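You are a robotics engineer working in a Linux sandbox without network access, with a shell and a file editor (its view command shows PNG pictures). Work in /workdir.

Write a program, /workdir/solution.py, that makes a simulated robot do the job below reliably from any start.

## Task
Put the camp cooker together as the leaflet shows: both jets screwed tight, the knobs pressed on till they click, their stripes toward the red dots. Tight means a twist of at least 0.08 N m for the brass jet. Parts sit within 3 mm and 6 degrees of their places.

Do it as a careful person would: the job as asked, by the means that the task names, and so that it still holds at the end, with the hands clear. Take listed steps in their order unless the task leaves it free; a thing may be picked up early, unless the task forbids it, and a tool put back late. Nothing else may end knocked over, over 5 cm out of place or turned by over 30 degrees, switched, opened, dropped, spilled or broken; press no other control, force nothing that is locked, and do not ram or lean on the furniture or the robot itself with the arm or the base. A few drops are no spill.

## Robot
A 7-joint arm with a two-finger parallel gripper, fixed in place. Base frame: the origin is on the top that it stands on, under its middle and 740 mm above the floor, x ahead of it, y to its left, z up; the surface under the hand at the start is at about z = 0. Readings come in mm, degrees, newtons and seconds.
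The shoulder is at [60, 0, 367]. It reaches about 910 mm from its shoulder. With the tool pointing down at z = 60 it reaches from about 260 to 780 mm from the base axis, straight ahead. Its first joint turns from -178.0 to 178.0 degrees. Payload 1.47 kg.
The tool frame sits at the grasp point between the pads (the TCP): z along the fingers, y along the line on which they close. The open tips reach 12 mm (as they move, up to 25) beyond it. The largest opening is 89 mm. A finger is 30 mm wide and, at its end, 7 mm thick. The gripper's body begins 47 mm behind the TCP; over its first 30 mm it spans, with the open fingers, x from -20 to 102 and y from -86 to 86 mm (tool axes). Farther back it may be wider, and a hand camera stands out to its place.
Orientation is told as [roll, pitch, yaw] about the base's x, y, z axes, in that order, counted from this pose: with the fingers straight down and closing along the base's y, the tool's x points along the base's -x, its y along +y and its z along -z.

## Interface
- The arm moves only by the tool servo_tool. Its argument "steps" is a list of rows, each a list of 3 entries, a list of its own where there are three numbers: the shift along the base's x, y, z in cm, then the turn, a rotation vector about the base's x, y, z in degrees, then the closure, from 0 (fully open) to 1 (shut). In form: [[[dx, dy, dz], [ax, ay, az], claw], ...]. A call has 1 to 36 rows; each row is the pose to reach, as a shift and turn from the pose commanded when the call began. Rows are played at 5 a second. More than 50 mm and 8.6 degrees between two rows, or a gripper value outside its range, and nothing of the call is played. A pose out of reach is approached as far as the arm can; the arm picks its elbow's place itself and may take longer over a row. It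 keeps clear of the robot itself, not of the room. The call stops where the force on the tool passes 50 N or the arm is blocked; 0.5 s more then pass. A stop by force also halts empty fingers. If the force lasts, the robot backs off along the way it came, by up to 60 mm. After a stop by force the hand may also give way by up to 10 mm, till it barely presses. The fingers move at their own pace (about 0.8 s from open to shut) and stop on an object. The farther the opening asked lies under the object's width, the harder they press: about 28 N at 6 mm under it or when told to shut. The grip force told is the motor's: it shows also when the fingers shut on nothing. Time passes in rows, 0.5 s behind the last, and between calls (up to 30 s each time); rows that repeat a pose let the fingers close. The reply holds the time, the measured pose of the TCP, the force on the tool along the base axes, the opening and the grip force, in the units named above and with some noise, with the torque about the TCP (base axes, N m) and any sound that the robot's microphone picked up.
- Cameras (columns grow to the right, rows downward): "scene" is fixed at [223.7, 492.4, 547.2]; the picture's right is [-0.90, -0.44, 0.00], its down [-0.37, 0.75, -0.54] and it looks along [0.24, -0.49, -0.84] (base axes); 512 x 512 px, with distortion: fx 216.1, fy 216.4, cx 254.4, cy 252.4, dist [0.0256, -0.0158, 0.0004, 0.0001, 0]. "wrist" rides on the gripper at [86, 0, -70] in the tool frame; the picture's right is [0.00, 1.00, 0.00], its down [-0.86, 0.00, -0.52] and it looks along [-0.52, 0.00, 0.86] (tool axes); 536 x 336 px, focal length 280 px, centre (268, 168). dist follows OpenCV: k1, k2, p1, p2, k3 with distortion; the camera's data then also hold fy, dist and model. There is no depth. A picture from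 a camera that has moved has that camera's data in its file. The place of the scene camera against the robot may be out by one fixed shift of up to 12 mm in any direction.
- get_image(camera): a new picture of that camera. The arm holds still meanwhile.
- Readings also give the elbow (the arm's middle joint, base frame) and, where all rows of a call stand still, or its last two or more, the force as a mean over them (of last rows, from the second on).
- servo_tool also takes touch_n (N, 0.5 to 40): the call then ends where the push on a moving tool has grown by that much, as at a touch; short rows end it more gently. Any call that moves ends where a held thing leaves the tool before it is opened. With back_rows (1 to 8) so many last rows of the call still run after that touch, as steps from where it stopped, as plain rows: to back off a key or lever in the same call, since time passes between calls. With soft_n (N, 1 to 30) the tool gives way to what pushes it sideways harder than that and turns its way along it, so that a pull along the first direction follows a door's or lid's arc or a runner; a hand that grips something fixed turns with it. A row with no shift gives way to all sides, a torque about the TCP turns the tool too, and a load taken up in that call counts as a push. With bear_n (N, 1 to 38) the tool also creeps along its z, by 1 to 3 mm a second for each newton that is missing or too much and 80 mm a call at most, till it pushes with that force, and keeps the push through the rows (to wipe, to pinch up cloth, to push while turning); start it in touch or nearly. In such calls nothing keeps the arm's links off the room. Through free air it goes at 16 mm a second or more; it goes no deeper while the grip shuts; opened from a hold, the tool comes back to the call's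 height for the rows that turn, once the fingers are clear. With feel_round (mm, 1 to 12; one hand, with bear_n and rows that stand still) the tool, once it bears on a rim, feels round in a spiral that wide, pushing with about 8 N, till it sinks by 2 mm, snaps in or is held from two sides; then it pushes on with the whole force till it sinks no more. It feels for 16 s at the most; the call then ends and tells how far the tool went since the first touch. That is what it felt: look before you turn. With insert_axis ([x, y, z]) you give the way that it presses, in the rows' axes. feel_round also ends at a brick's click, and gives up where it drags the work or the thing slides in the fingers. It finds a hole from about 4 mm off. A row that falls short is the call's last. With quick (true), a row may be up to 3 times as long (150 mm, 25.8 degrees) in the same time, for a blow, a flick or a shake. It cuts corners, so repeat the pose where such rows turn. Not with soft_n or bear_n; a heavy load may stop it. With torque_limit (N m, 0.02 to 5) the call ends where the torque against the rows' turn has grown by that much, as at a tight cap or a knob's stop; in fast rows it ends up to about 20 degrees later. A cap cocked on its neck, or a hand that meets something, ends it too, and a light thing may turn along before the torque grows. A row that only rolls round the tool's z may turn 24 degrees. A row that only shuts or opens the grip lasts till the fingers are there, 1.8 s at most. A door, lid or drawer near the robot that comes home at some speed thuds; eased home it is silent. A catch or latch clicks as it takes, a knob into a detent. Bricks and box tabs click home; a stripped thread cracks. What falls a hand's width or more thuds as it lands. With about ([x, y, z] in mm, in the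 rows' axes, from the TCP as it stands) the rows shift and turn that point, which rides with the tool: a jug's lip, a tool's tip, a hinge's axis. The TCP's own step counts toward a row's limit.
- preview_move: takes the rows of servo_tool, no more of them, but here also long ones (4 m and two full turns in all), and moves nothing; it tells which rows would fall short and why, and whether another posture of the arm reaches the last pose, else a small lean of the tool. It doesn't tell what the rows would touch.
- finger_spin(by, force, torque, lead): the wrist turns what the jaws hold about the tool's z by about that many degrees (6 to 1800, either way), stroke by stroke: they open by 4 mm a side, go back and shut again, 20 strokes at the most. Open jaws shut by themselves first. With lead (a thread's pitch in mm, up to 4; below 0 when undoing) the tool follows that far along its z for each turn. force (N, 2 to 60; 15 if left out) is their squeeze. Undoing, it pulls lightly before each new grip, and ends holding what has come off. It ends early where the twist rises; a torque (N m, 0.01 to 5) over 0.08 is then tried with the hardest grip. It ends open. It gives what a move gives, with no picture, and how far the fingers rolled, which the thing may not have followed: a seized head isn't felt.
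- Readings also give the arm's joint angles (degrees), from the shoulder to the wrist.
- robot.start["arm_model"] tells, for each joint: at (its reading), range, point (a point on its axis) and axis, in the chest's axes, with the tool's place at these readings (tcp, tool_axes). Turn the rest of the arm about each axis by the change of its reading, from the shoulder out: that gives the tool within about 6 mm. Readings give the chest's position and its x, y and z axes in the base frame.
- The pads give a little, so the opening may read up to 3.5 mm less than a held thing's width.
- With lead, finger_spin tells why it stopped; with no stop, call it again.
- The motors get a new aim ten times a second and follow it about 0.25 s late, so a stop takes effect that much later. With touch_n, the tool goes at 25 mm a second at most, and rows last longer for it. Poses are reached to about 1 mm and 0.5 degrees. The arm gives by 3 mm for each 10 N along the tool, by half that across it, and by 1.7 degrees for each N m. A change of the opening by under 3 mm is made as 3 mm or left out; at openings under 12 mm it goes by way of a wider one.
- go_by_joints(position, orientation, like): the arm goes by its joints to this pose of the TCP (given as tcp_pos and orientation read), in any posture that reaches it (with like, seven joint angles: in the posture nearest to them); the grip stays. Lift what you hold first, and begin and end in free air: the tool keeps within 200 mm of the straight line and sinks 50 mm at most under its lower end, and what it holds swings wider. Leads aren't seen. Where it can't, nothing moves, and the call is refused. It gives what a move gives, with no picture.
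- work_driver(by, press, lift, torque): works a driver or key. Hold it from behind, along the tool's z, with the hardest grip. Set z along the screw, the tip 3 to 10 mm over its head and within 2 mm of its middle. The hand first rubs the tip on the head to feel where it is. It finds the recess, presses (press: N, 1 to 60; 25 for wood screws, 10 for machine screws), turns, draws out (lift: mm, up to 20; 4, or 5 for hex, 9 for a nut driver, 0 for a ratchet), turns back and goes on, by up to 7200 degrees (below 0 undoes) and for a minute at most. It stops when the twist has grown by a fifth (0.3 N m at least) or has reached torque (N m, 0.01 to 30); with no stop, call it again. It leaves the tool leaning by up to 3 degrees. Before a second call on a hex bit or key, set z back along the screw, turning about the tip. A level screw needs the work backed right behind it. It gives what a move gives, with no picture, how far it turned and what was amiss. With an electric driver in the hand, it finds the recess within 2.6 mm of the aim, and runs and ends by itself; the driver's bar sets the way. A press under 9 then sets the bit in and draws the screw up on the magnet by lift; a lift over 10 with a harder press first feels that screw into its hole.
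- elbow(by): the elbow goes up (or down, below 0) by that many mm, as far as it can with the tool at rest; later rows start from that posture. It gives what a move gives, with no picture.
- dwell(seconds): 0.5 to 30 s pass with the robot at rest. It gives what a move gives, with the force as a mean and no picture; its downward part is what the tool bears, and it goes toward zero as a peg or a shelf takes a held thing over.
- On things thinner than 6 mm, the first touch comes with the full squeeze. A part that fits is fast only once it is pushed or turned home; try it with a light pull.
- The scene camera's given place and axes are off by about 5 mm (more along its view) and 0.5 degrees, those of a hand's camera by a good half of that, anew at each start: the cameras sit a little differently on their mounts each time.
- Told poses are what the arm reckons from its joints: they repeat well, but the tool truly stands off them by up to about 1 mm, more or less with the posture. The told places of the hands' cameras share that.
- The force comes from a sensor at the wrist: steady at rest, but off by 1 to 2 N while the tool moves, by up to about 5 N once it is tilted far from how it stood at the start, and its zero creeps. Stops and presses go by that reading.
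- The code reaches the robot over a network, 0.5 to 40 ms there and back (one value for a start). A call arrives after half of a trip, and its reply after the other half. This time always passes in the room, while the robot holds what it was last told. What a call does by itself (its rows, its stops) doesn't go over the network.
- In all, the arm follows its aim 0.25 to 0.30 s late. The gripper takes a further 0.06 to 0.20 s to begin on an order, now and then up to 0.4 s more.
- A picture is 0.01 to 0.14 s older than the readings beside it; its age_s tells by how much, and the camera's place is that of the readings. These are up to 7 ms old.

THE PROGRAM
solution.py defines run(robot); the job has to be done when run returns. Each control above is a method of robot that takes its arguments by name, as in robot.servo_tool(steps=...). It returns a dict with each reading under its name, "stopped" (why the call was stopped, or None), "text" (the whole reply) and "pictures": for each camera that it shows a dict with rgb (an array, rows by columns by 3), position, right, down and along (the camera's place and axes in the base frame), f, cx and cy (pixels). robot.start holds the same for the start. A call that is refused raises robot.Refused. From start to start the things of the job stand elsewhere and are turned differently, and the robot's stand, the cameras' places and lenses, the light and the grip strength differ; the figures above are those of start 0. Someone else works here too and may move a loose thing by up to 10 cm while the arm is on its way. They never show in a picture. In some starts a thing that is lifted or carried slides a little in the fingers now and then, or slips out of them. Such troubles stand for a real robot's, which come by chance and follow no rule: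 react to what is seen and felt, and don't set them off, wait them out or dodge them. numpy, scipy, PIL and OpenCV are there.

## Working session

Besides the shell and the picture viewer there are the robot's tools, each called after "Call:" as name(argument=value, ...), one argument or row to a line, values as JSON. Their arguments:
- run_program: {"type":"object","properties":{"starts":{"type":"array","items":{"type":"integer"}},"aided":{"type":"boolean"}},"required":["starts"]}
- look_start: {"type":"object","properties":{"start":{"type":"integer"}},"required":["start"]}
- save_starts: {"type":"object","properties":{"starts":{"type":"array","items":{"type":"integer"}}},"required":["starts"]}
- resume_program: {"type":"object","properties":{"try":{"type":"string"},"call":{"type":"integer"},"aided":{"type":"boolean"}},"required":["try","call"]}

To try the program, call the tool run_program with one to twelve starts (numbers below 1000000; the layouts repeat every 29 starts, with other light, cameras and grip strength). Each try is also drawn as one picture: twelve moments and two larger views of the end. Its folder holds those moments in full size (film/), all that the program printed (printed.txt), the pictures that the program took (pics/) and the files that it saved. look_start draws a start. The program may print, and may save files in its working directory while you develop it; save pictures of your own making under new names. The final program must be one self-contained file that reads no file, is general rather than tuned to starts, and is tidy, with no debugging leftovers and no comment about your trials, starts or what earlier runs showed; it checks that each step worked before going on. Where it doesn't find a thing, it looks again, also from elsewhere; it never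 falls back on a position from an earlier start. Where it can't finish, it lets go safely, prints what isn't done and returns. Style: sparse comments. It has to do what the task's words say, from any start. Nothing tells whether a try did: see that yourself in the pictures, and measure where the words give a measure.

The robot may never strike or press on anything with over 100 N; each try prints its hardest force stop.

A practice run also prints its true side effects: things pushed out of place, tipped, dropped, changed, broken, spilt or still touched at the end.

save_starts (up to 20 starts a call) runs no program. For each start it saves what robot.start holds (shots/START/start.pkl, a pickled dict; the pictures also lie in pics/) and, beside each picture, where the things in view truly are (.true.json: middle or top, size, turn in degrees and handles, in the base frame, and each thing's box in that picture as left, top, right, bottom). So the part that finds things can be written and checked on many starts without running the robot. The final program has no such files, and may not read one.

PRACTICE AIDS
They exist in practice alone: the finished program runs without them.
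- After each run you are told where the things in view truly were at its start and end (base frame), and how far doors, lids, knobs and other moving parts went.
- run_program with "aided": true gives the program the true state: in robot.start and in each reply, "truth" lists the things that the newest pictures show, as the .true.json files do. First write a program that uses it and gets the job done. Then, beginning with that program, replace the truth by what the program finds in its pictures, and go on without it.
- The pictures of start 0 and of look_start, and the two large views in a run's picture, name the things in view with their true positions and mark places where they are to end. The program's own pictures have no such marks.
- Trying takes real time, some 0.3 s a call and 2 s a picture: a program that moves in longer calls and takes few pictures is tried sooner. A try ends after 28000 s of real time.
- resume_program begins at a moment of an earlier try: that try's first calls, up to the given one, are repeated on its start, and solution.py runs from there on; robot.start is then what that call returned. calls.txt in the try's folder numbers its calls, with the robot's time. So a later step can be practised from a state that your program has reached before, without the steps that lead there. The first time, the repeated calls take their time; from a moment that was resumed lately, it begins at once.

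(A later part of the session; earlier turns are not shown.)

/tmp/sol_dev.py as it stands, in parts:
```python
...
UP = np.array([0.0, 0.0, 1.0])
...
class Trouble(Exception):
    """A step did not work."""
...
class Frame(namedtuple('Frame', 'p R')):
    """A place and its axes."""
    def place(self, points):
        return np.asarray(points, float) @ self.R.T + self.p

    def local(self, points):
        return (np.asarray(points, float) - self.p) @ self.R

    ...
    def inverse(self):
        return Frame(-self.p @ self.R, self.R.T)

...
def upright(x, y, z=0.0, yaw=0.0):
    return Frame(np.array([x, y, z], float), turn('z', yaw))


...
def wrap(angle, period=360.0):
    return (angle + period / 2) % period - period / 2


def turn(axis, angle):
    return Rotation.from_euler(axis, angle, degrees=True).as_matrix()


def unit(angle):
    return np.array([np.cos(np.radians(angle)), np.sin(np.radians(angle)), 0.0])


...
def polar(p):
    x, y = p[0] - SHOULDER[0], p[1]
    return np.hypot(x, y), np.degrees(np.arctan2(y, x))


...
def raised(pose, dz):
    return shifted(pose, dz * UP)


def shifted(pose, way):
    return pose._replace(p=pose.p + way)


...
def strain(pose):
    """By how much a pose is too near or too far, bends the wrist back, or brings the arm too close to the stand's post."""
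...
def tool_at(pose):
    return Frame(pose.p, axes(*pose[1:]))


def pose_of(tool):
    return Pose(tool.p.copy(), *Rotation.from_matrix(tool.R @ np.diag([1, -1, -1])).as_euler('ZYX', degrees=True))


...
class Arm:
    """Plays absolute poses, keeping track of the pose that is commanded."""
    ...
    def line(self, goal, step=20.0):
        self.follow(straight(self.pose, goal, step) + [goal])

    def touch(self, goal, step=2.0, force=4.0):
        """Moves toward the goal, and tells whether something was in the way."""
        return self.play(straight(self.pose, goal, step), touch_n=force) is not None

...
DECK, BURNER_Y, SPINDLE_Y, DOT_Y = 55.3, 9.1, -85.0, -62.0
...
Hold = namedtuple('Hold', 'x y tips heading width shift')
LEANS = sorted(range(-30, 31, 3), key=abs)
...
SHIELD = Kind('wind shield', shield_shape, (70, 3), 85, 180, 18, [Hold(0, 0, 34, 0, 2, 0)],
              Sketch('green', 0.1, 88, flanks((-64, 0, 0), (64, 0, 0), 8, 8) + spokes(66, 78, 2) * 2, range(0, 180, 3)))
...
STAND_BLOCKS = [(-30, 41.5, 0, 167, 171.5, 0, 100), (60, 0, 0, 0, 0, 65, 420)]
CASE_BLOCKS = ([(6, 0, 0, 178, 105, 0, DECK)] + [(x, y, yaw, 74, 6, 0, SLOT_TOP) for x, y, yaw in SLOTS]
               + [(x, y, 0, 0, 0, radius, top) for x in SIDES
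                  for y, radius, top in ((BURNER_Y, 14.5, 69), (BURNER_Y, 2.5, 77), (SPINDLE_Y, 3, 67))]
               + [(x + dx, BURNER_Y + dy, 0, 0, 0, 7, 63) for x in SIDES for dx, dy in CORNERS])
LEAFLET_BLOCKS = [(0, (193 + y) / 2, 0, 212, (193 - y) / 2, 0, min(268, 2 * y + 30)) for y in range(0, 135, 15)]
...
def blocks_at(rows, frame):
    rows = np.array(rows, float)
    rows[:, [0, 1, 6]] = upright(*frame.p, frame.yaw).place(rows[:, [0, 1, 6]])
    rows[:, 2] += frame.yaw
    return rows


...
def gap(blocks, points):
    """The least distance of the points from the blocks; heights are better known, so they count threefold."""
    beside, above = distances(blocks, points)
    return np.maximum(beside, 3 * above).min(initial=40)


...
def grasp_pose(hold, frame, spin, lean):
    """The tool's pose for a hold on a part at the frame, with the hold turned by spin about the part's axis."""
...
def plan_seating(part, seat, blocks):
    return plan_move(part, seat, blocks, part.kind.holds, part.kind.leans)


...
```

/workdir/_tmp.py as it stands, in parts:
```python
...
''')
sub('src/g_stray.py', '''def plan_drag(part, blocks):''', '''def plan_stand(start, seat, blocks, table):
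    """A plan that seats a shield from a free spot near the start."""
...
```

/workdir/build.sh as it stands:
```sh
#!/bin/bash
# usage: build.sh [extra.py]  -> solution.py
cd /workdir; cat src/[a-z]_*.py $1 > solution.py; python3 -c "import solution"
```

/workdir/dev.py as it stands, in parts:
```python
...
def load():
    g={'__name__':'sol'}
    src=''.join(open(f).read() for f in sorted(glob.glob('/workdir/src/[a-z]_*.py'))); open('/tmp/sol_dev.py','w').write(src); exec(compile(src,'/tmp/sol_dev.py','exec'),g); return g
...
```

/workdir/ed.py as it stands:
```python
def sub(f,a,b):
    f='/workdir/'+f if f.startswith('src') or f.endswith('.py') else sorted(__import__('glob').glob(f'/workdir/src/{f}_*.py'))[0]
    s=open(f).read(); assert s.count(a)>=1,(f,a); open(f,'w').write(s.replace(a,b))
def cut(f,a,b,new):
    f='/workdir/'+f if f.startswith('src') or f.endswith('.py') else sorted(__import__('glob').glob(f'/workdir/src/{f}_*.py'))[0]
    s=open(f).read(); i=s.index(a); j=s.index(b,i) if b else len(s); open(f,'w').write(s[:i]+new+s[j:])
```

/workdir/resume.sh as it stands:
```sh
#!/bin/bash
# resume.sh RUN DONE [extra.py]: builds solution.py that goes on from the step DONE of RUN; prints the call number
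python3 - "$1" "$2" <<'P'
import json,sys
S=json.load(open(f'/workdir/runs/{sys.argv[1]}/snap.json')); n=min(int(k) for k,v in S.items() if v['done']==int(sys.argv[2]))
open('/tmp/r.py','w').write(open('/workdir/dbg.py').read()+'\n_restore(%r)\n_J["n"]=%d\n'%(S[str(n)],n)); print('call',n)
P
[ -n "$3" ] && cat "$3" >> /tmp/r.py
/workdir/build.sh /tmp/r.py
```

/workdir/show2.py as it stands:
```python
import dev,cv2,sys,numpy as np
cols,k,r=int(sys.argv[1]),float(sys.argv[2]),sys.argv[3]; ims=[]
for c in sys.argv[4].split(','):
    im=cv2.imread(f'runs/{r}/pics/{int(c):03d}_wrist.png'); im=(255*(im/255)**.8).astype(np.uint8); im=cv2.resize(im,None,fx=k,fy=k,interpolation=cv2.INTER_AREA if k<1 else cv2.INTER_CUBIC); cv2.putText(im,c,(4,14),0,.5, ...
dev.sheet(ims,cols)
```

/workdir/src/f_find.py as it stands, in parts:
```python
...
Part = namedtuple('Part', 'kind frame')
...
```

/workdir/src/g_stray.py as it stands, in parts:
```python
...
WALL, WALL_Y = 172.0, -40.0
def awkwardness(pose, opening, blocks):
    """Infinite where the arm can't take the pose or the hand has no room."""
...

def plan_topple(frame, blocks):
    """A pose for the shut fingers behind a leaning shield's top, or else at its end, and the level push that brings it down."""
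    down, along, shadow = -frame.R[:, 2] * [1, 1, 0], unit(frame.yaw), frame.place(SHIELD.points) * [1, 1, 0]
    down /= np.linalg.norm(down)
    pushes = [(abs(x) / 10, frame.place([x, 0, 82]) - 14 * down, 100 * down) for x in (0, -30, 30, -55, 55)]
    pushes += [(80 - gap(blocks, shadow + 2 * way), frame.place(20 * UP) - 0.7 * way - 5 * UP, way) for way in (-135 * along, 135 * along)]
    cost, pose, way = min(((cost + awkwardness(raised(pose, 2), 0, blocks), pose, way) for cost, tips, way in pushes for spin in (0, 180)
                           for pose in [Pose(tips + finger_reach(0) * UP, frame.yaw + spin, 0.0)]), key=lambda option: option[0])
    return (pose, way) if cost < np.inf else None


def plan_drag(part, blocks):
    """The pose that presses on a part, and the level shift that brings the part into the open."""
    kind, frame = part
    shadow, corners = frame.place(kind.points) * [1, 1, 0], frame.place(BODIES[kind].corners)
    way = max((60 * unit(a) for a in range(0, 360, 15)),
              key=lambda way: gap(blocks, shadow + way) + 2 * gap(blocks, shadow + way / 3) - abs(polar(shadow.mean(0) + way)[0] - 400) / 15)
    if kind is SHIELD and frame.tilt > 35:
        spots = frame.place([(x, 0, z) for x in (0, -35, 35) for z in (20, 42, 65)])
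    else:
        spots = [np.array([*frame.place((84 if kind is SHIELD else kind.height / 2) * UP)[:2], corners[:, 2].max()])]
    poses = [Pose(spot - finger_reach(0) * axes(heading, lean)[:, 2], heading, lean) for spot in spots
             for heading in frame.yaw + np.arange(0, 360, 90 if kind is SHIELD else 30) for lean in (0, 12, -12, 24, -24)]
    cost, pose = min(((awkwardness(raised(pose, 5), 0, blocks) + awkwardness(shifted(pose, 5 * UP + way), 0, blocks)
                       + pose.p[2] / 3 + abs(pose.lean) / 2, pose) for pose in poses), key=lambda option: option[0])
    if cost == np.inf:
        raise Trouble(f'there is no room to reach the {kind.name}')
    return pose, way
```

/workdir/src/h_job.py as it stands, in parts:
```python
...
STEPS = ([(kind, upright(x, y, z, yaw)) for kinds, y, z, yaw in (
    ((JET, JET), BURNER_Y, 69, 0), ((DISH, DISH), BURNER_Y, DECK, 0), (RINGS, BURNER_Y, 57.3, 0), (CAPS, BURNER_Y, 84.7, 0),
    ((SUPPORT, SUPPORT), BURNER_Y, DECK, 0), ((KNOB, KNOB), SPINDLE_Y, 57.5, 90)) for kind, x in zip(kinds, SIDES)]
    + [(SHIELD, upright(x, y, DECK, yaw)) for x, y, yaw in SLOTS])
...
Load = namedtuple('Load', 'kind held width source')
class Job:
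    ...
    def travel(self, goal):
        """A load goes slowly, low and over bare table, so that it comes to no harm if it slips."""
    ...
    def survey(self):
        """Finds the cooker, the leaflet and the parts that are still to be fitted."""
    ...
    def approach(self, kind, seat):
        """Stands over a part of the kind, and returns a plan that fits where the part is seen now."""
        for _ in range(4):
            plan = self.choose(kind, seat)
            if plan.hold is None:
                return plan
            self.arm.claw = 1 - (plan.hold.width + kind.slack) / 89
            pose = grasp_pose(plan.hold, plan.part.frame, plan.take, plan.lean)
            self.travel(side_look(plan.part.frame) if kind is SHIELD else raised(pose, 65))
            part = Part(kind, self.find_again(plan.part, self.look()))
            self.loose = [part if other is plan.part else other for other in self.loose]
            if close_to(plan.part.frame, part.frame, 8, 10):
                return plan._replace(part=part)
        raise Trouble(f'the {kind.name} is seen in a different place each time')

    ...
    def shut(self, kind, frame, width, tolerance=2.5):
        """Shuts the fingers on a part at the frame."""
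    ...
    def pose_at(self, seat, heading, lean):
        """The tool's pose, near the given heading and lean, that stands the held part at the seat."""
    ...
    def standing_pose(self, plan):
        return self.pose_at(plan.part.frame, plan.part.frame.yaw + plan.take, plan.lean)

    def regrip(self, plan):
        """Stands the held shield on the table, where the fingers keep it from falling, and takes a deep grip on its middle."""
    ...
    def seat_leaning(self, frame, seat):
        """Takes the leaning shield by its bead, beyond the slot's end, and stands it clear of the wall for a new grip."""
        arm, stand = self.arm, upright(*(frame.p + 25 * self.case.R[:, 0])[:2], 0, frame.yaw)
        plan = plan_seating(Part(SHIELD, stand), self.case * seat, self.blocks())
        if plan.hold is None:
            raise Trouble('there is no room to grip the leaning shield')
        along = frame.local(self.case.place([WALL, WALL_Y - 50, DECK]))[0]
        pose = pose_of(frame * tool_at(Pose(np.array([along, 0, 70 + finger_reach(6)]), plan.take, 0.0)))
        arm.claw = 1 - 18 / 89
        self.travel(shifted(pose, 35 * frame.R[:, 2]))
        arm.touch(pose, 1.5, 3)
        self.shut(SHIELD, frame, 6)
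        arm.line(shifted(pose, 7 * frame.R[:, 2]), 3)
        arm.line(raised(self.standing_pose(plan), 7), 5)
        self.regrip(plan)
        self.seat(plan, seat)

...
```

View /workdir/v/a.png

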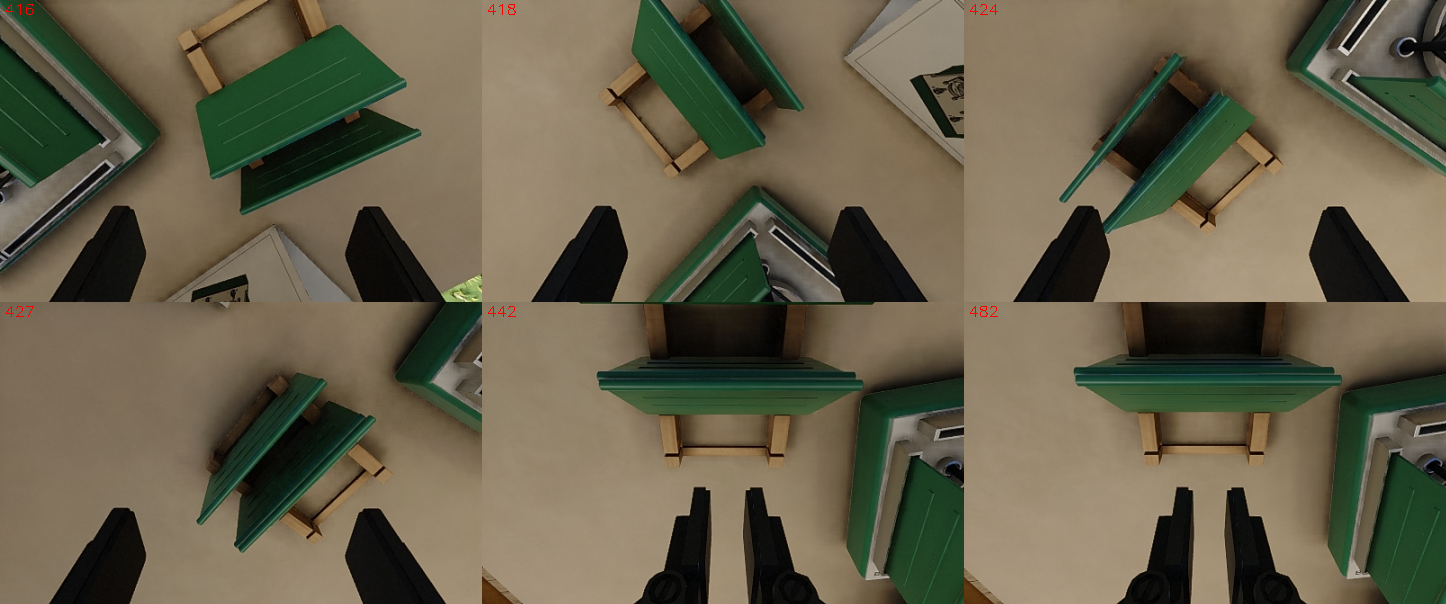

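```bash
cd /workdir && (cat drill2.py; echo "_DROP={12:(.95,1,190,400,105,0)}; _SLUMP={12}; _J['until']=13; _J['lines']=40") > /tmp/d.py; ./resume.sh 075_start103 12 /tmp/d.py
```

```text
call 317
```

Call:
resume_program(
  try="075_start103",
  call=317,
  aided=true,
)

```text
start 103: the program ran to its end; ended at 1437 s after 361 calls; force stops 0; side effects: none; picture: runs/090_start103/film.png
truly, at the start (base frame, mm): cooker case middle [282.0, 58.0, 39.0], turned -91.0 degrees; drip dish middle [236.0, 507.0, 7.0], turned -90.0 degrees; large burner ring middle [247.0, -275.0, 17.0], turned -121.0 degrees; large burner cap middle [135.0, -291.0, 8.0], turned -18.0 degrees; pan support middle [135.0, 381.0, 31.0], turned 58.0 degrees; drip dish middle [421.0, -254.0, 7.0], turned -84.0 degrees; small burner ring middle [499.0, -111.0, 17.0], turned 76.0 degrees; small burner cap middle [238.0, -193.0, 8.0], turned -176.0 degrees; pan support middle [515.0, -391.0, 31.0], turned 21.0 degrees; wind shield middle [360.0, 366.0, 49.0], turned -101.0 degrees; wind shield middle [401.0, 357.0, 49.0], turned -101.0 degrees; wind shield middle [443.0, 349.0, 49.0], turned -101.0 degrees; wind shield middle [484.0, 341.0, 49.0], turned -101.0 degrees; gas knob middle [349.0, -394.0, 13.0], turned -85.0 degrees; brass jet middle [515.0, -262.0, 7.0], turned -62.0 degrees; gas knob middle [518.0, -23.0, 13.0], turned 165.0 degrees
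truly, at the end (base frame, mm): cooker case middle [282.0, 58.0, 39.0], turned -91.0 degrees; drip dish middle [292.0, -15.0, 62.0], turned -169.0 degrees; large burner ring middle [295.0, 146.0, 74.0], turned -32.0 degrees; large burner cap middle [294.0, 145.0, 93.0], turned 91.0 degrees; pan support middle [295.0, 145.0, 86.0], turned -1.0 degrees; drip dish middle [294.0, 145.0, 62.0], turned -35.0 degrees; small burner ring middle [293.0, -14.0, 74.0], turned 106.0 degrees; small burner cap middle [293.0, -14.0, 93.0], turned -126.0 degrees; pan support middle [293.0, -14.0, 86.0], turned 89.0 degrees; wind shield middle [128.0, -242.0, 2.0], turned 3.0 degrees; wind shield middle [402.0, 357.0, 49.0], turned -101.0 degrees; wind shield middle [443.0, 349.0, 49.0], turned -101.0 degrees; wind shield middle [484.0, 341.0, 49.0], turned -101.0 degrees; gas knob middle [201.0, 146.0, 70.0], turned -91.0 degrees; gas knob middle [199.0, -14.0, 70.0], turned -91.0 degrees
Trying again: drill drop wind shield 0.94 at [189.9 400.5  46.4]
Trying again: out of reach
Trying again: out of reach
[334 #2 748s] TROUBLE drill drop wind shield 0.94 at [189.9 400.5  46.4]
[349 #6 774s] SEEK wind shield 2.11 [224.2 391.6   2.5] tilt 88 [(array([225., 391.,   2.]), 89)]
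[349 #6 774s] EDGES -1 8
[386 #10 846s] SEEK wind shield 2.14 [179.6 370.5   2.3] tilt 88 [(array([181., 370.,   2.]), 89)]
[386 #10 846s] EDGES 1 -80
[429 #14 933s] SEEK wind shield 1.93 [ 244.  -131.8   30.1] tilt 45 [(array([ 244., -132.,   30.]), 46)]
[429 #14 933s] LEANS topple [214.2  54.9  33. ] [  -0.6 -135.    -0. ]
[476 #22 1032s] SEEK wind shield 1.16 [ 119.4 -124.6   31.7] tilt 45 [(array([ 120., -124.,   30.]), 46)]
[547 #40 1172s] SEEK wind shield 0.48 [303.2 -59.3 111.3] tilt 3 [(array([ 120., -124.,   30.]), 46)]
[547 #40 1172s] LEANS topple [220.4 -72.7  34.5] [ -18.7 -133.7   -0. ]
[568 #42 1230s] TROUBLE out of reach
[615 #50 1303s] SEEK wind shield 1.65 [ 119.4 -144.1    2.9] tilt 88 [(array([ 120., -144.,    2.]), 89)]
[615 #50 1303s] DRAG
[642 #52 1367s] TROUBLE out of reach
[668 #56 1403s] SEEK wind shield 2.09 [ 117.1 -200.5    2.6] tilt 88 [(array([ 117., -201.,    2.]), 89)]
[668 #56 1403s] DRAG
END 1437.1 todo []
```

```bash
cd /workdir && ./py <<'E'
from ed import *
cut('src/g_stray.py', 'def plan_topple(', 'def plan_drag(', '''def plan_bead_grip(frame, case, spin, blocks):
    """The pose that takes a shield which leans on the cooker by its bead, beyond the slot's end."""
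    holds = [Hold(frame.local(case.place([WALL, WALL_Y - along, DECK]))[0] * unit(spin)[0], 0, 69, 0, 6, 0) for along in (48, 54)]
    poses = [(abs(lean) / 3, pose_of(frame * tool_at(grasp_pose(hold, upright(0, 0), spin, lean)))) for hold in holds for lean in LEANS]
    cost, pose = min(((cost + awkwardness(pose, 18, blocks), pose) for cost, pose in poses), key=lambda option: option[0])
    return pose if cost < np.inf else None


def plan_topple(frame, blocks):
    """A pose for the shut fingers behind a leaning shield's top, or else at its end, and the level push that brings it down."""
    down, along, shadow = -frame.R[:, 2] * [1, 1, 0], unit(frame.yaw), frame.place(SHIELD.points) * [1, 1, 0]
    down /= np.linalg.norm(down)
    pushes = [(abs(x) / 10, frame.place([x, 0, 82]) - 14 * down, 100 * down) for x in (0, -30, 30, -55, 55)]
    pushes += [(80 - gap(blocks, shadow + 2 * way), frame.place(20 * UP) - 0.7 * way - 5 * UP, way) for way in (-135 * along, 135 * along)]
    best = np.inf, None
    for cost, tips, way in pushes:
        for pose in (grasp_pose(Hold(0, 0, 0, 0, 0, 0), upright(*tips, frame.yaw), spin, lean) for spin in (0, 180) for lean in LEANS):
            total = cost + abs(pose.lean) / 3 + sum(awkwardness(shifted(pose, 2 * UP + t * way), 0, blocks) for t in (0, 1))
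            best = min(best, (total, (pose, way)), key=lambda option: option[0])
    return best[1]


''')
cut('h', '''        if plan.hold is None:
            raise Trouble('there is no room to grip the leaning shield')''', '''        self.shut(SHIELD, frame, 6)''', '''        pose = plan.hold and plan_bead_grip(frame, self.case, plan.take, self.blocks())
        if pose is None:
            raise Trouble('there is no room to grip the leaning shield')
        arm.claw = 1 - 18 / 89
        self.travel(shifted(pose, 35 * frame.R[:, 2]))
        arm.touch(pose, 1.5, 3)
''')
E
./py <<'E'
import dev,numpy as np,glob,json
S=dev.load(); globals().update(S)
seen=set()
for f in sorted(glob.glob('runs/0[678]*/snap.json')):
    sn=json.load(open(f)); n=int(f.split('start')[1].split('/')[0])%29
    if not sn or n in seen: continue
    seen.add(n); d=list(sn.values())[-1]; c=Frame(np.array(d['case'][0]),np.array(d['case'][1])); L=Frame(np.array(d['leaflet'][0]),np.array(d['leaflet'][1]))
    blocks=np.vstack([np.array(STAND_BLOCKS,float),blocks_at(CASE_BLOCKS,c),blocks_at(LEAFLET_BLOCKS,L)]+[blocks_at(k.blocks,c*s) for k,s in STEPS[:15]])
    lie=lambda x,t: c*Frame(np.array([x,-42,0.5]),turn('y',-t)@turn('z',90))
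    fr=lie(199.7,22.5); stand=upright(*(fr.p+25*c.R[:,0])[:2],0,fr.yaw)
    pl=plan_seating(Part(SHIELD,stand),c*STEPS[15][1],blocks); pose=pl.hold and plan_bead_grip(fr,c,pl.take,blocks)
    tp=plan_topple(lie(228,45),blocks)
    out=[n,'lean',pl.lean]
    if pose:
        held=tool_at(pose).inverse()*fr; sp=pose_of(stand*held.inverse())
        out+=[c.local(pose.p),'l%.0f s%.0f/%.0f/%.0f a%.0f'%(pose.lean,strain(pose),strain(shifted(pose,35*fr.R[:,2])),strain(sp),awkwardness(pose,18,blocks))]
    if tp: out+=['|',c.local(tp[0].p),tp[0].lean,tp[1]@c.R]
    np.set_printoptions(precision=0); print(*out)
E
```

```text
14 lean 0 [163. -88.  90.] l17 s0/0/0 a1 | [156. -93.  85.] 12 [100.   0.  -0.]
15 lean 0 [162. -86.  91.] l22 s0/0/0 a2 | [156. -92.  86.] 15 [100.   0.  -0.]
17 lean 0 [164. -94.  87.] l0 s0/0/0 a1 | [156. -97.  83.] 0 [100.  -0.   0.]
18 lean 0 [164. -94.  87.] l0 s0/0/0 a1 | [156. -96.  83.] 3 [100.  -0.   0.]
19 lean 0 [162. -87.  90.] l19 s0/0/0 a1 | [156. -91.  86.] 18 [100.  -0.   0.]
0 lean 12 [162. -86.  91.] l22 s0/0/0 a12 | [214.  60.  38.] 24 [   0. -135.   -0.]
1 lean 0 [163. -91.  89.] l8 s0/0/0 a1 | [156. -93.  85.] 12 [100.   0.   0.]
2 lean 0 [162. -87.  90.] l19 s0/0/0 a1 | [156. -92.  86.] 15 [100.  -0.  -0.]
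16 lean 0 [162. -87.  90.] l19 s0/0/0 a1 | [156. -91.  86.] 18 [100.  -0.   0.]
3 lean 0 [164. -94.  87.] l-0 s0/0/16 a1 | [156. -95.  84.] 6 [100.   0.  -0.]
4 lean 15 [163. -89.  90.] l14 s0/0/57 a4 | [214.  60.  38.] 24 [   0. -135.   -0.]
5 lean 0 [162. -87.  90.] l19 s0/0/0 a2 | [156. -93.  85.] 12 [100.   0.  -0.]
6 lean 0 [162. -86.  91.] l22 s0/0/0 a2 | [156. -90.  87.] 21 [100.   0.  -0.]
7 lean 0 [164. -94.  87.] l0 s0/0/0 a2 | [156. -97.  83.] 0 [100.   0.   0.]
8 lean 0 [163. -88.  90.] l17 s0/0/0 a1 | [156. -92.  86.] 15 [100.  -0.   0.]
9 lean 0 [163. -88.  90.] l17 s0/0/0 a2 | [156. -91.  86.] 18 [100.   0.   0.]
10 lean 0 [163. -91.  89.] l8 s0/0/0 a1 | [156. -96.  83.] 3 [100.  -0.  -0.]
11 lean 3 [163. -90.  89.] l11 s0/0/6 a1 | [156. -91.  86.] 18 [100.   0.   0.]
12 lean 6 [162. -87.  90.] l19 s0/0/0 a1 | [156. -90.  87.] 21 [100.   0.   0.]
13 lean 0 [164. -94.  87.] l-0 s0/0/0 a1 | [156. -96.  83.] 3 [100.   0.   0.]
24 lean 0 [164. -93.  88.] l3 s0/0/0 a1 | [156. -95.  84.] 6 [100.  -0.  -0.]
```

```bash
cd /workdir && ./py <<'E'
from ed import *
sub('src/g_stray.py', '''    down, along, shadow = -frame.R[:, 2] * [1, 1, 0], unit(frame.yaw), frame.place(SHIELD.points) * [1, 1, 0]
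    down /= np.linalg.norm(down)
    pushes = [(abs(x) / 10, frame.place([x, 0, 82]) - 14 * down, 100 * down) for x in (0, -30, 30, -55, 55)]
    pushes += [(80 - gap(blocks, shadow + 2 * way), frame.place(20 * UP) - 0.7 * way - 5 * UP, way) for way in (-135 * along, 135 * along)]
''', '''    down, bearing = -frame.R[:, 2] * [1, 1, 0], polar(frame.p)[1]
    down, outward = down / np.linalg.norm(down), unit(bearing + wrap(frame.yaw - bearing, 180))
    pushes = [(abs(x) / 10, frame.place([x, 0, 82]) - 14 * down, 100 * down + 50 * outward) for x in (0, -30, 30, -55, 55)]
    pushes.append((50, frame.place(20 * UP) - 95 * outward - 5 * UP, 135 * outward))
''')
sub('h', "upright(*(frame.p + 25 * self.case.R[:, 0])[:2], 0, frame.yaw)", "upright(*self.case.place([WALL + 65, 10, 0])[:2], 0, frame.yaw)")
E
cat > t_lean.py <<'E'
import dev,numpy as np,glob,json
S=dev.load(); globals().update(S)
seen=set()
for f in sorted(glob.glob('runs/0[678]*/snap.json')):
    sn=json.load(open(f)); n=int(f.split('start')[1].split('/')[0])%29
    if not sn or n in seen: continue
    seen.add(n); d=list(sn.values())[-1]; c=Frame(np.array(d['case'][0]),np.array(d['case'][1])); L=Frame(np.array(d['leaflet'][0]),np.array(d['leaflet'][1]))
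    blocks=np.vstack([np.array(STAND_BLOCKS,float),blocks_at(CASE_BLOCKS,c),blocks_at(LEAFLET_BLOCKS,L)]+[blocks_at(k.blocks,c*s) for k,s in STEPS[:15]])
    lie=lambda x,t: c*Frame(np.array([x,-42,0.5]),turn('y',-t)@turn('z',90))
    fr=lie(199.7,22.5); stand=upright(*c.place([WALL+65,10,0])[:2],0,fr.yaw)
    pl=plan_seating(Part(SHIELD,stand),c*STEPS[15][1],blocks); pose=pl.hold and plan_bead_grip(fr,c,pl.take,blocks)
    tp=plan_topple(lie(228,45),blocks)
    out=[n,'lean',pl.lean,'gap %.0f'%gap(blocks,stand.place(SHIELD.points))]
    if pose:
        held=tool_at(pose).inverse()*fr; sp=pose_of(stand*held.inverse())
        out+=['l%.0f s%.0f/%.0f'%(pose.lean,strain(pose),strain(sp))]
    if tp: out+=['|',c.local(tp[0].p),tp[0].lean]
    np.set_printoptions(precision=0); print(*out)
E
python3 t_lean.py
```

```text
14 lean 0 gap 40 l17 s0/0 | [156. -93.  85.] 12
15 lean 0 gap 40 l22 s0/0 | [156. -92.  86.] 15
17 lean 0 gap 29 l0 s0/0 | [156. -97.  83.] 0
18 lean 0 gap 40 l0 s0/0 | [156. -96.  83.] 3
19 lean 0 gap 40 l19 s0/0 | [156. -91.  86.] 18
0 lean 6 gap 40 l22 s0/0 | [156. -89.  87.] 27
1 lean 0 gap 40 l8 s0/0 | [156. -93.  85.] 12
2 lean 0 gap 40 l19 s0/0 | [156. -92.  86.] 15
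16 lean 0 gap 40 l19 s0/0 | [156. -91.  86.] 18
3 lean 0 gap 40 l-0 s0/0 | [156. -95.  84.] 6
4 lean 6 gap 40 l14 s0/4 | [156. -89.  87.] 27
5 lean 0 gap 40 l19 s0/0 | [156. -93.  85.] 12
6 lean 0 gap 40 l22 s0/0 | [156. -90.  87.] 21
7 lean 0 gap 40 l0 s0/0 | [156. -97.  83.] 0
8 lean 0 gap 40 l17 s0/0 | [156. -92.  86.] 15
9 lean 0 gap 40 l17 s0/0 | [156. -91.  86.] 18
10 lean 0 gap 40 l8 s0/0 | [156. -96.  83.] 3
11 lean 0 gap 40 l11 s0/0 | [156. -91.  86.] 18
12 lean 0 gap 40 l19 s0/0 | [156. -90.  87.] 21
13 lean 0 gap 40 l-0 s0/0 | [156. -96.  83.] 3
24 lean 0 gap 40 l3 s0/0 | [156. -95.  84.] 6
```

```bash
cd /workdir && ./resume.sh 075_start103 12 /tmp/d.py
```

```text
call 317
```

Call:
resume_program(
  try="075_start103",
  call=317,
  aided=true,
)

```text
start 103: the program ran to its end; ended at 837 s after 57 calls; force stops 0; side effects: none; picture: runs/091_start103/film.png
truly, at the start (base frame, mm): cooker case middle [282.0, 58.0, 39.0], turned -91.0 degrees; drip dish middle [236.0, 507.0, 7.0], turned -90.0 degrees; large burner ring middle [247.0, -275.0, 17.0], turned -121.0 degrees; large burner cap middle [135.0, -291.0, 8.0], turned -18.0 degrees; pan support middle [135.0, 381.0, 31.0], turned 58.0 degrees; drip dish middle [421.0, -254.0, 7.0], turned -84.0 degrees; small burner ring middle [499.0, -111.0, 17.0], turned 76.0 degrees; small burner cap middle [238.0, -193.0, 8.0], turned -176.0 degrees; pan support middle [515.0, -391.0, 31.0], turned 21.0 degrees; wind shield middle [360.0, 366.0, 49.0], turned -101.0 degrees; wind shield middle [401.0, 357.0, 49.0], turned -101.0 degrees; wind shield middle [443.0, 349.0, 49.0], turned -101.0 degrees; wind shield middle [484.0, 341.0, 49.0], turned -101.0 degrees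; gas knob middle [349.0, -394.0, 13.0], turned -85.0 degrees; brass jet middle [515.0, -262.0, 7.0], turned -62.0 degrees; gas knob middle [518.0, -23.0, 13.0], turned 165.0 degrees
truly, at the end (base frame, mm): cooker case middle [282.0, 58.0, 39.0], turned -91.0 degrees; drip dish middle [292.0, -15.0, 62.0], turned -169.0 degrees; large burner ring middle [295.0, 146.0, 74.0], turned -32.0 degrees; large burner cap middle [294.0, 145.0, 93.0], turned 91.0 degrees; pan support middle [295.0, 145.0, 86.0], turned -1.0 degrees; drip dish middle [294.0, 145.0, 62.0], turned -35.0 degrees; small burner ring middle [293.0, -14.0, 74.0], turned 106.0 degrees; small burner cap middle [293.0, -14.0, 93.0], turned -126.0 degrees; pan support middle [293.0, -14.0, 86.0], turned 89.0 degrees; wind shield middle [291.0, 225.0, 98.0], turned 179.0 degrees; wind shield middle [402.0, 357.0, 49.0], turned -101.0 degrees; wind shield middle [443.0, 349.0, 49.0], turned -101.0 degrees; wind shield middle [484.0, 341.0, 49.0], turned -101.0 degrees; gas knob middle [201.0, 146.0, 70.0], turned -91.0 degrees; gas knob middle [199.0, -14.0, 70.0], turned -91.0 degrees; shield rack middle [423.0, 353.0, 13.0], turned -101.0 degrees
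Trying again: drill drop wind shield 0.94 at [190.2 400.2  46.2]
[334 #2 748s] TROUBLE drill drop wind shield 0.94 at [190.2 400.2  46.2]
[349 #6 774s] SEEK wind shield 2.12 [197.1 419.7  42.4] tilt 0 [(array([198., 419.,  43.]), 0)]
[360 #9 808s] LEANS check [0. 0. 0.] 2.0
END 836.7 todo []
```

```bash
cd /workdir && (cat drill2.py; echo "_TOPPLE={12:(25,58),13:(-25,58)}; _SLUMP={12}; _J['until']=14; _J['lines']=40") > /tmp/d.py; ./resume.sh 075_start103 12 /tmp/d.py
```

```text
call 317
```

Call:
resume_program(
  try="075_start103",
  call=317,
  aided=true,
)

```text
start 103: the program ran to its end; ended at 1551 s after 402 calls; force stops 0; side effects: none; picture: runs/092_start103/film.png
truly, at the start (base frame, mm): cooker case middle [282.0, 58.0, 39.0], turned -91.0 degrees; drip dish middle [236.0, 507.0, 7.0], turned -90.0 degrees; large burner ring middle [247.0, -275.0, 17.0], turned -121.0 degrees; large burner cap middle [135.0, -291.0, 8.0], turned -18.0 degrees; pan support middle [135.0, 381.0, 31.0], turned 58.0 degrees; drip dish middle [421.0, -254.0, 7.0], turned -84.0 degrees; small burner ring middle [499.0, -111.0, 17.0], turned 76.0 degrees; small burner cap middle [238.0, -193.0, 8.0], turned -176.0 degrees; pan support middle [515.0, -391.0, 31.0], turned 21.0 degrees; wind shield middle [360.0, 366.0, 49.0], turned -101.0 degrees; wind shield middle [401.0, 357.0, 49.0], turned -101.0 degrees; wind shield middle [443.0, 349.0, 49.0], turned -101.0 degrees; wind shield middle [484.0, 341.0, 49.0], turned -101.0 degrees; gas knob middle [349.0, -394.0, 13.0], turned -85.0 degrees; brass jet middle [515.0, -262.0, 7.0], turned -62.0 degrees; gas knob middle [518.0, -23.0, 13.0], turned 165.0 degrees
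truly, at the end (base frame, mm): cooker case middle [282.0, 58.0, 39.0], turned -91.0 degrees; drip dish middle [292.0, -15.0, 62.0], turned -169.0 degrees; large burner ring middle [295.0, 146.0, 74.0], turned -32.0 degrees; large burner cap middle [294.0, 145.0, 93.0], turned 91.0 degrees; pan support middle [295.0, 145.0, 86.0], turned -1.0 degrees; drip dish middle [294.0, 145.0, 62.0], turned -35.0 degrees; small burner ring middle [292.0, -14.0, 74.0], turned 107.0 degrees; small burner cap middle [291.0, -14.0, 93.0], turned -122.0 degrees; pan support middle [282.0, -16.0, 90.0], turned 102.0 degrees; wind shield middle [291.0, 225.0, 98.0], turned -1.0 degrees; wind shield middle [378.0, 140.0, 98.0], turned -91.0 degrees; wind shield middle [443.0, 349.0, 49.0], turned -101.0 degrees; wind shield middle [484.0, 341.0, 49.0], turned -101.0 degrees; gas knob middle [201.0, 146.0, 70.0], turned -91.0 degrees; gas knob middle [199.0, -14.0, 70.0], turned -91.0 degrees; shield rack middle [423.0, 353.0, 13.0], turned -101.0 degrees
Trying again: drill topple at [ 374.7 -231.6    4.9]
Trying again: drill topple at [ 343.1 -269.6    4.9]
[341 #2 765s] TROUBLE drill topple at [ 374.7 -231.6    4.9]
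[370 #10 823s] SEEK wind shield 2.16 [ 339.6 -272.1    2. ] tilt 88 [(array([ 339., -272.,    2.]), 89)]
[370 #10 823s] EDGES -1 8
[402 #14 887s] SEEK wind shield 2.13 [ 340.1 -269.4    2.4] tilt 88 [(array([ 340., -270.,    2.]), 89)]
[402 #14 887s] EDGES 1 -80
[443 #18 964s] SEEK wind shield 1.94 [ 242.3 -131.8   31.2] tilt 45 [(array([ 242., -132.,   30.]), 46)]
[443 #18 964s] LEANS topple [155.6 -90.6  85.8] [100.1  50.4   0. ]
[471 #22 1031s] SEEK wind shield 1.50 [ 248.9 -149.5    0.1] tilt 91 [(array([ 249., -150.,    2.]), 89)]
[471 #22 1031s] DRAG
[495 #26 1086s] SEEK wind shield 2.08 [ 250.4 -204.2    2.4] tilt 88 [(array([ 250., -205.,    2.]), 89)]
[495 #26 1086s] EDGES 1 46
[517 #26 1140s] LEANS
[537 #30 1166s] SEEK wind shield 1.26 [ 244.7 -119.1   41. ] tilt 24 [(array([ 244., -118.,   39.]), 25)]
[537 #30 1166s] LEANS take [202.2 -40.6   1.5]
[545 #30 1198s] LEANS regrip [ 293.1 -171.4    0. ] 0
[559 #32 1225s] LEANS check [ 0.   0.1 -0. ] 2.0
[592 #35 1290s] TROUBLE drill topple at [ 343.1 -269.6    4.9]
[623 #43 1350s] SEEK wind shield 2.15 [ 377.4 -229.8    1.9] tilt 89 [(array([ 377., -230.,    2.]), 89)]
[623 #43 1350s] EDGES 1 -0
[642 #43 1399s] LEANS
[660 #47 1424s] SEEK wind shield 1.57 [ 243.2 -114.8   41.2] tilt 25 [(array([ 244., -116.,   40.]), 24)]
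[660 #47 1424s] LEANS take [198.6 -38.5   2.4]
[668 #47 1461s] LEANS regrip [ 293.2 -171.3    0. ] 0
[681 #49 1484s] LEANS check [-0.   0.2 -0. ] 2.0
END 1551.1 todo []
```

```bash
cd /workdir; P=($(ls runs/092_start103/pics | grep png | sed 's/_wrist.png//' | sort -n)); python3 show2.py 3 0.8 092_start103 ${P[17]},${P[21]},${P[25]},${P[29]},${P[38]},${P[46]}; grep -n "touch\|STOP\|heard" runs/092_start103/log.txt | cut -c1-110 | sed -n 1,45p
```

```text
8:[375 #10 846s]     touch [ 0.4 -0.5  4.1] [0.1 0.1 1.4] w 88.8
10:[382 #10 860s]     touch [-0.   0.8  3.8] [ 0.7 -0.2 -0.1] w 84.8
13:[407 #14 906s]     touch [ 0.1 -0.1  4.2] [-0.3  0.5  1.6] w 88.8
14:[418 #14 928s]     touch [-0.4 -3.4  4.7] [0.7 0.8 0. ] w 84.8
17:[449 #18 992s]     touch [0.7 0.  0.8] [ 0.  -0.2  0.9] w 0.0
20:[474 #22 1051s]     touch [ 0.1  0.1 10.4] [0.2 0.3 1.5] w 0.0
23:[504 #26 1116s]     touch [ 0.1 -0.2  4.4] [ 0.4 -0.1  1.6] w 88.8
24:[513 #26 1131s]     touch [-0.3 -5.3 -0.4] [0.7 0.7 0.2] w 84.8
29:[546 #30 1199s]     touch [ 0.1 -0.5 18.9] [ 0.  -0.3  1.1] w 5.9
34:[561 #32 1233s]     touch [ 0.2  0.4 13.5] [0.4 0.2 1.5] w 2.0
35:[564 #32 1242s]     touch [-0.4 -0.2  5.9] [0.  0.3 1.7] w 2.0
44:[629 #43 1373s]     touch [1.  0.5 4.3] [-0.1 -0.7  1.5] w 88.8
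45:[638 #43 1391s]     touch [ 0.  -5.2  0.2] [ 0.3 -0.1  0.7] w 84.8
50:[669 #47 1462s]     touch [-0.  -0.4 16.2] [ 0.  -0.9  0.3] w 5.9
55:[683 #49 1493s]     touch [ 0.5  0.2 14. ] [-0.1 -0.2  1.6] w 2.0
56:[686 #49 1501s]     touch [-0.1 -0.   5.7] [ 0.1 -0.2  1.4] w 2.0
```

View /workdir/v/a.png

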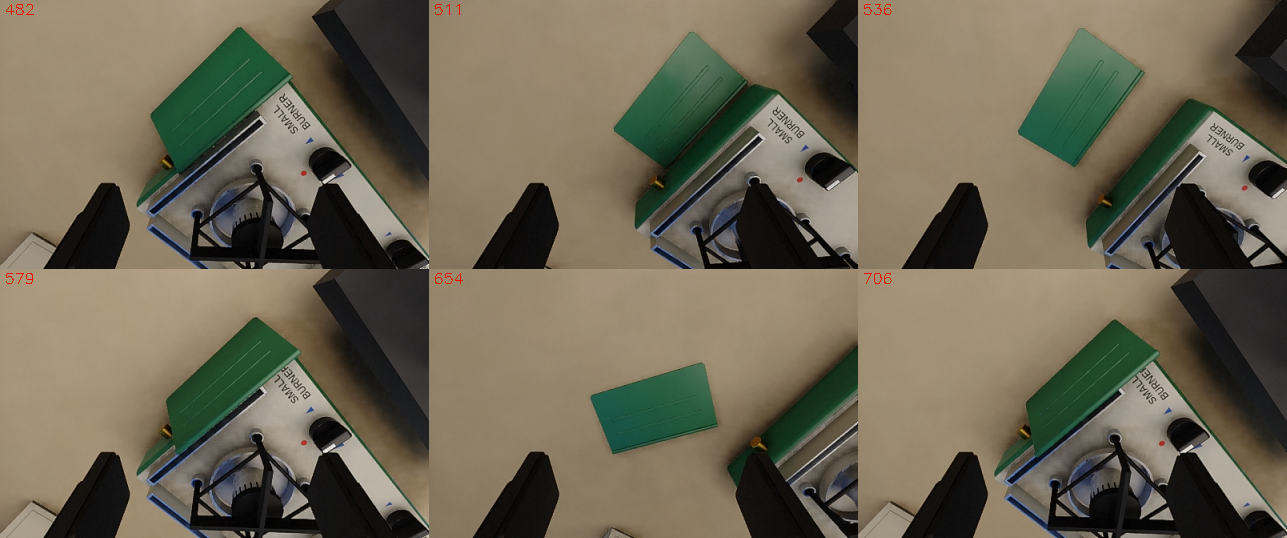

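```bash
cd /workdir && P=($(ls runs/092_start103/pics | grep png | sed 's/_wrist.png//' | sort -n)); python3 show2.py 3 0.8 092_start103 $(echo ${P[@]:47} | tr ' ' ','); sed -n '47,80p' runs/092_start103/log.txt | cut -c1-130; sed -n 660,682p runs/092_start103/calls.txt | tr '\n' ';'
```

```text
[660 #47 1424s] SEEK wind shield 1.57 [ 243.2 -114.8   41.2] tilt 25 [(array([ 244., -116.,   40.]), 24)]
[660 #47 1424s] LEANS take [198.6 -38.5   2.4]
[668 #47 1461s] LEANS regrip [ 293.2 -171.3    0. ] 0
[669 #47 1462s]     touch [-0.  -0.4 16.2] [ 0.  -0.9  0.3] w 5.9
[675 #48 1471s]     shift -1.5 [array([-0.9, -0.3, 43. ])]
[681 #49 1484s]     check_load [-0.   0.2 -0.3] [0. 0. 0.] 0.72
[681 #49 1484s] LEANS check [-0.   0.2 -0. ] 2.0
[681 #49 1484s]     check_case [-0.2  0.1 -0.4] [ 0.  -0.   0.1] 0.43
[683 #49 1493s]     touch [ 0.5  0.2 14. ] [-0.1 -0.2  1.6] w 2.0
[686 #49 1501s]     touch [-0.1 -0.   5.7] [ 0.1 -0.2  1.4] w 2.0
[691 #50 1508s] FACE 0.63 [25 23] [-82.9  62.5 213.3]
[697 #51 1517s]     check_case [-0.3 -0.1 -0.4] [-0. -0. -0.] 0.57
[697 #51 1517s]       bead 5.0 [(array([ 0.3,  2.6, 41.3]), 5)]
[703 #52 1526s]       bead -1.0 [(array([ 0.3, -0.5, 42.3]), 0)]
[706 #53 1531s]     check_case [ 0.   0.4 -0.7] [ 0.   0.  -0.1] 0.57
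[706 #53 1531s]       bead -6.0 [(array([ 1. , -2.3, 41. ]), 5)]
[712 #54 1540s]       bead -6.5 [(array([ 1. , -2.3, 41. ]), 5)]
[718 #55 1549s]       bead 1.5 [(array([ 0.9,  1.7, 42. ]), 1)]
660 1423.5 s get_image;661 1440.8 s servo_tool;662 1444.1 s servo_tool;663 1447.3 s servo_tool;664 1452.6 s servo_tool;665 1453.8 s servo_tool;666 1454.5 s servo_tool;667 1455.8 s servo_tool;668 1460.6 s servo_tool;669 1462.5 s servo_tool;670 1463.4 s servo_tool;671 1467.0 s servo_tool;672 1469.3 s servo_tool;673 1470.4 s servo_tool;674 1471.2 s servo_tool;675 1471.2 s get_image;676 1472.8 s servo_tool;677 1478.0 s servo_tool;678 1482.6 s servo_tool;679 1483.7 s go_by_joints;680 1484.4 s servo_tool;681 1484.5 s get_image;682 1485.4 s servo_tool;
```

View /workdir/v/a.png

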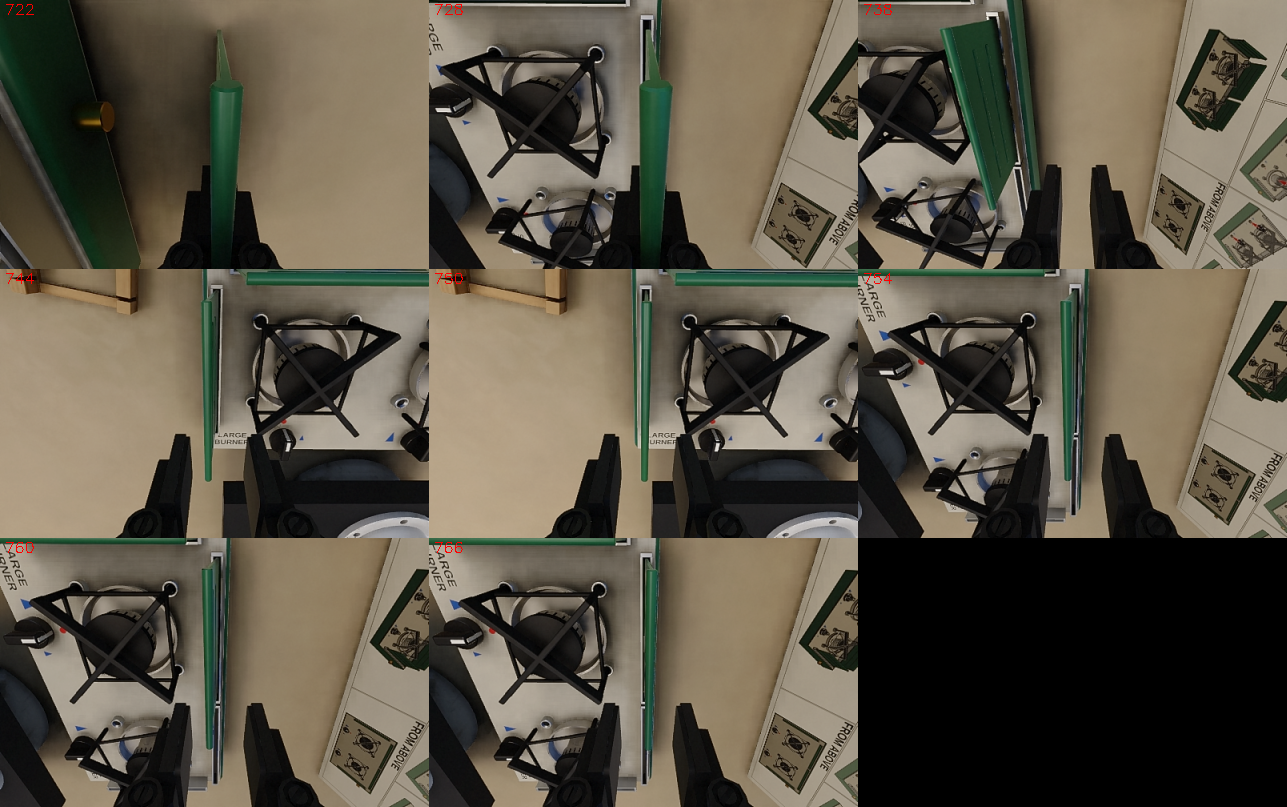

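```bash
cd /workdir && cat > /tmp/p.py <<'E'

def run(robot):
    np.set_printoptions(precision=1, suppress=True, linewidth=200)
    arm = Arm(robot)
    print(arm.pose.p, np.array(arm.pose[1:]), arm.width, arm.force, arm.joints)
    r = robot.get_image(camera='scene')
E
./build.sh /tmp/p.py
```

```text
(no output)
```

Call:
resume_program(
  try="092_start103",
  call=666,
)

```text
start 103: the program ran to its end; ended at 1455 s after 1 calls; force stops 0; side effects: ck shield1 is still touched; picture: runs/093_start103/film.png
truly, at the start (base frame, mm): cooker case middle [282.0, 58.0, 39.0], turned -91.0 degrees; drip dish middle [236.0, 507.0, 7.0], turned -90.0 degrees; large burner ring middle [247.0, -275.0, 17.0], turned -121.0 degrees; large burner cap middle [135.0, -291.0, 8.0], turned -18.0 degrees; pan support middle [135.0, 381.0, 31.0], turned 58.0 degrees; drip dish middle [421.0, -254.0, 7.0], turned -84.0 degrees; small burner ring middle [499.0, -111.0, 17.0], turned 76.0 degrees; small burner cap middle [238.0, -193.0, 8.0], turned -176.0 degrees; pan support middle [515.0, -391.0, 31.0], turned 21.0 degrees; wind shield middle [360.0, 366.0, 49.0], turned -101.0 degrees; wind shield middle [401.0, 357.0, 49.0], turned -101.0 degrees; wind shield middle [443.0, 349.0, 49.0], turned -101.0 degrees; wind shield middle [484.0, 341.0, 49.0], turned -101.0 degrees; gas knob middle [349.0, -394.0, 13.0], turned -85.0 degrees; brass jet middle [515.0, -262.0, 7.0], turned -62.0 degrees; gas knob middle [518.0, -23.0, 13.0], turned 165.0 degrees
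truly, at the end (base frame, mm): cooker case middle [282.0, 58.0, 39.0], turned -91.0 degrees; drip dish middle [292.0, -15.0, 62.0], turned -169.0 degrees; large burner ring middle [295.0, 146.0, 74.0], turned -32.0 degrees; large burner cap middle [294.0, 145.0, 93.0], turned 91.0 degrees; pan support middle [295.0, 145.0, 86.0], turned -1.0 degrees; drip dish middle [294.0, 145.0, 62.0], turned -35.0 degrees; small burner ring middle [293.0, -14.0, 74.0], turned 106.0 degrees; small burner cap middle [293.0, -14.0, 93.0], turned -126.0 degrees; pan support middle [293.0, -14.0, 86.0], turned 89.0 degrees; wind shield middle [291.0, 228.0, 97.0], turned -1.0 degrees; wind shield middle [244.0, -117.0, 40.0], turned 179.0 degrees; wind shield middle [443.0, 349.0, 49.0], turned -101.0 degrees; wind shield middle [484.0, 341.0, 49.0], turned -101.0 degrees; gas knob middle [201.0, 146.0, 70.0], turned -91.0 degrees; gas knob middle [199.0, -14.0, 70.0], turned -91.0 degrees
[201.4 -92.3  90.2] [ -9.   16.6 -26.1] 5.9 [ 0.5 -3.1  3.8] [-15.1  -4.2   4.6 174.  -48.3  36.3  40.4]
```

```bash
cd /workdir && cat > /tmp/d.py <<'E'
def _run(robot):
    job = Job(robot); job.survey(); arm = job.arm; arm.claw = 1.0
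    job.loose = job.loose[1:] if False else [p for p in job.loose if abs(p.frame.p[0] - 402) > 10]
    frame = job.case * Frame(np.array([198.6, -38.5, 2.4]), turn('y', -25) @ turn('z', 90))
    job.load = Load(SHIELD, arm.tool.inverse() * frame, arm.width, arm.pose)
    seat = STEPS[13][1]; stand = upright(*job.case.place([WALL + 65, 10, 0])[:2], 0, frame.yaw)
    plan = plan_seating(Part(SHIELD, stand), job.case * seat, job.blocks())
    def peek(tag):
        T = robot.get_image(camera='scene')['truth']
        print(tag, job.case.local(arm.tool.p), np.array(arm.pose[1:]), arm.joints, [(t['centre'], t['yaw']) for t in T if 'support' in t['name'] and t['centre'][1] < 50])
    arm.line(shifted(arm.pose, 7 * frame.R[:, 2]), 3); peek('lift')
    arm.line(raised(job.standing_pose(plan), 7), 5); peek('stand')
    job.regrip(plan); peek('regrip')
    f = arm.follow
    def g(rows):
        for i in range(0, len(rows), 6): f(rows[i:i + 6]); peek('carry')
    arm.follow = g
    job.travel(raised(job.pose_at(job.case * seat, plan.seat.yaw + plan.leave, plan.lean), 76))
E
./resume.sh 092_start103 13 /tmp/d.py
```

```text
call 569
```

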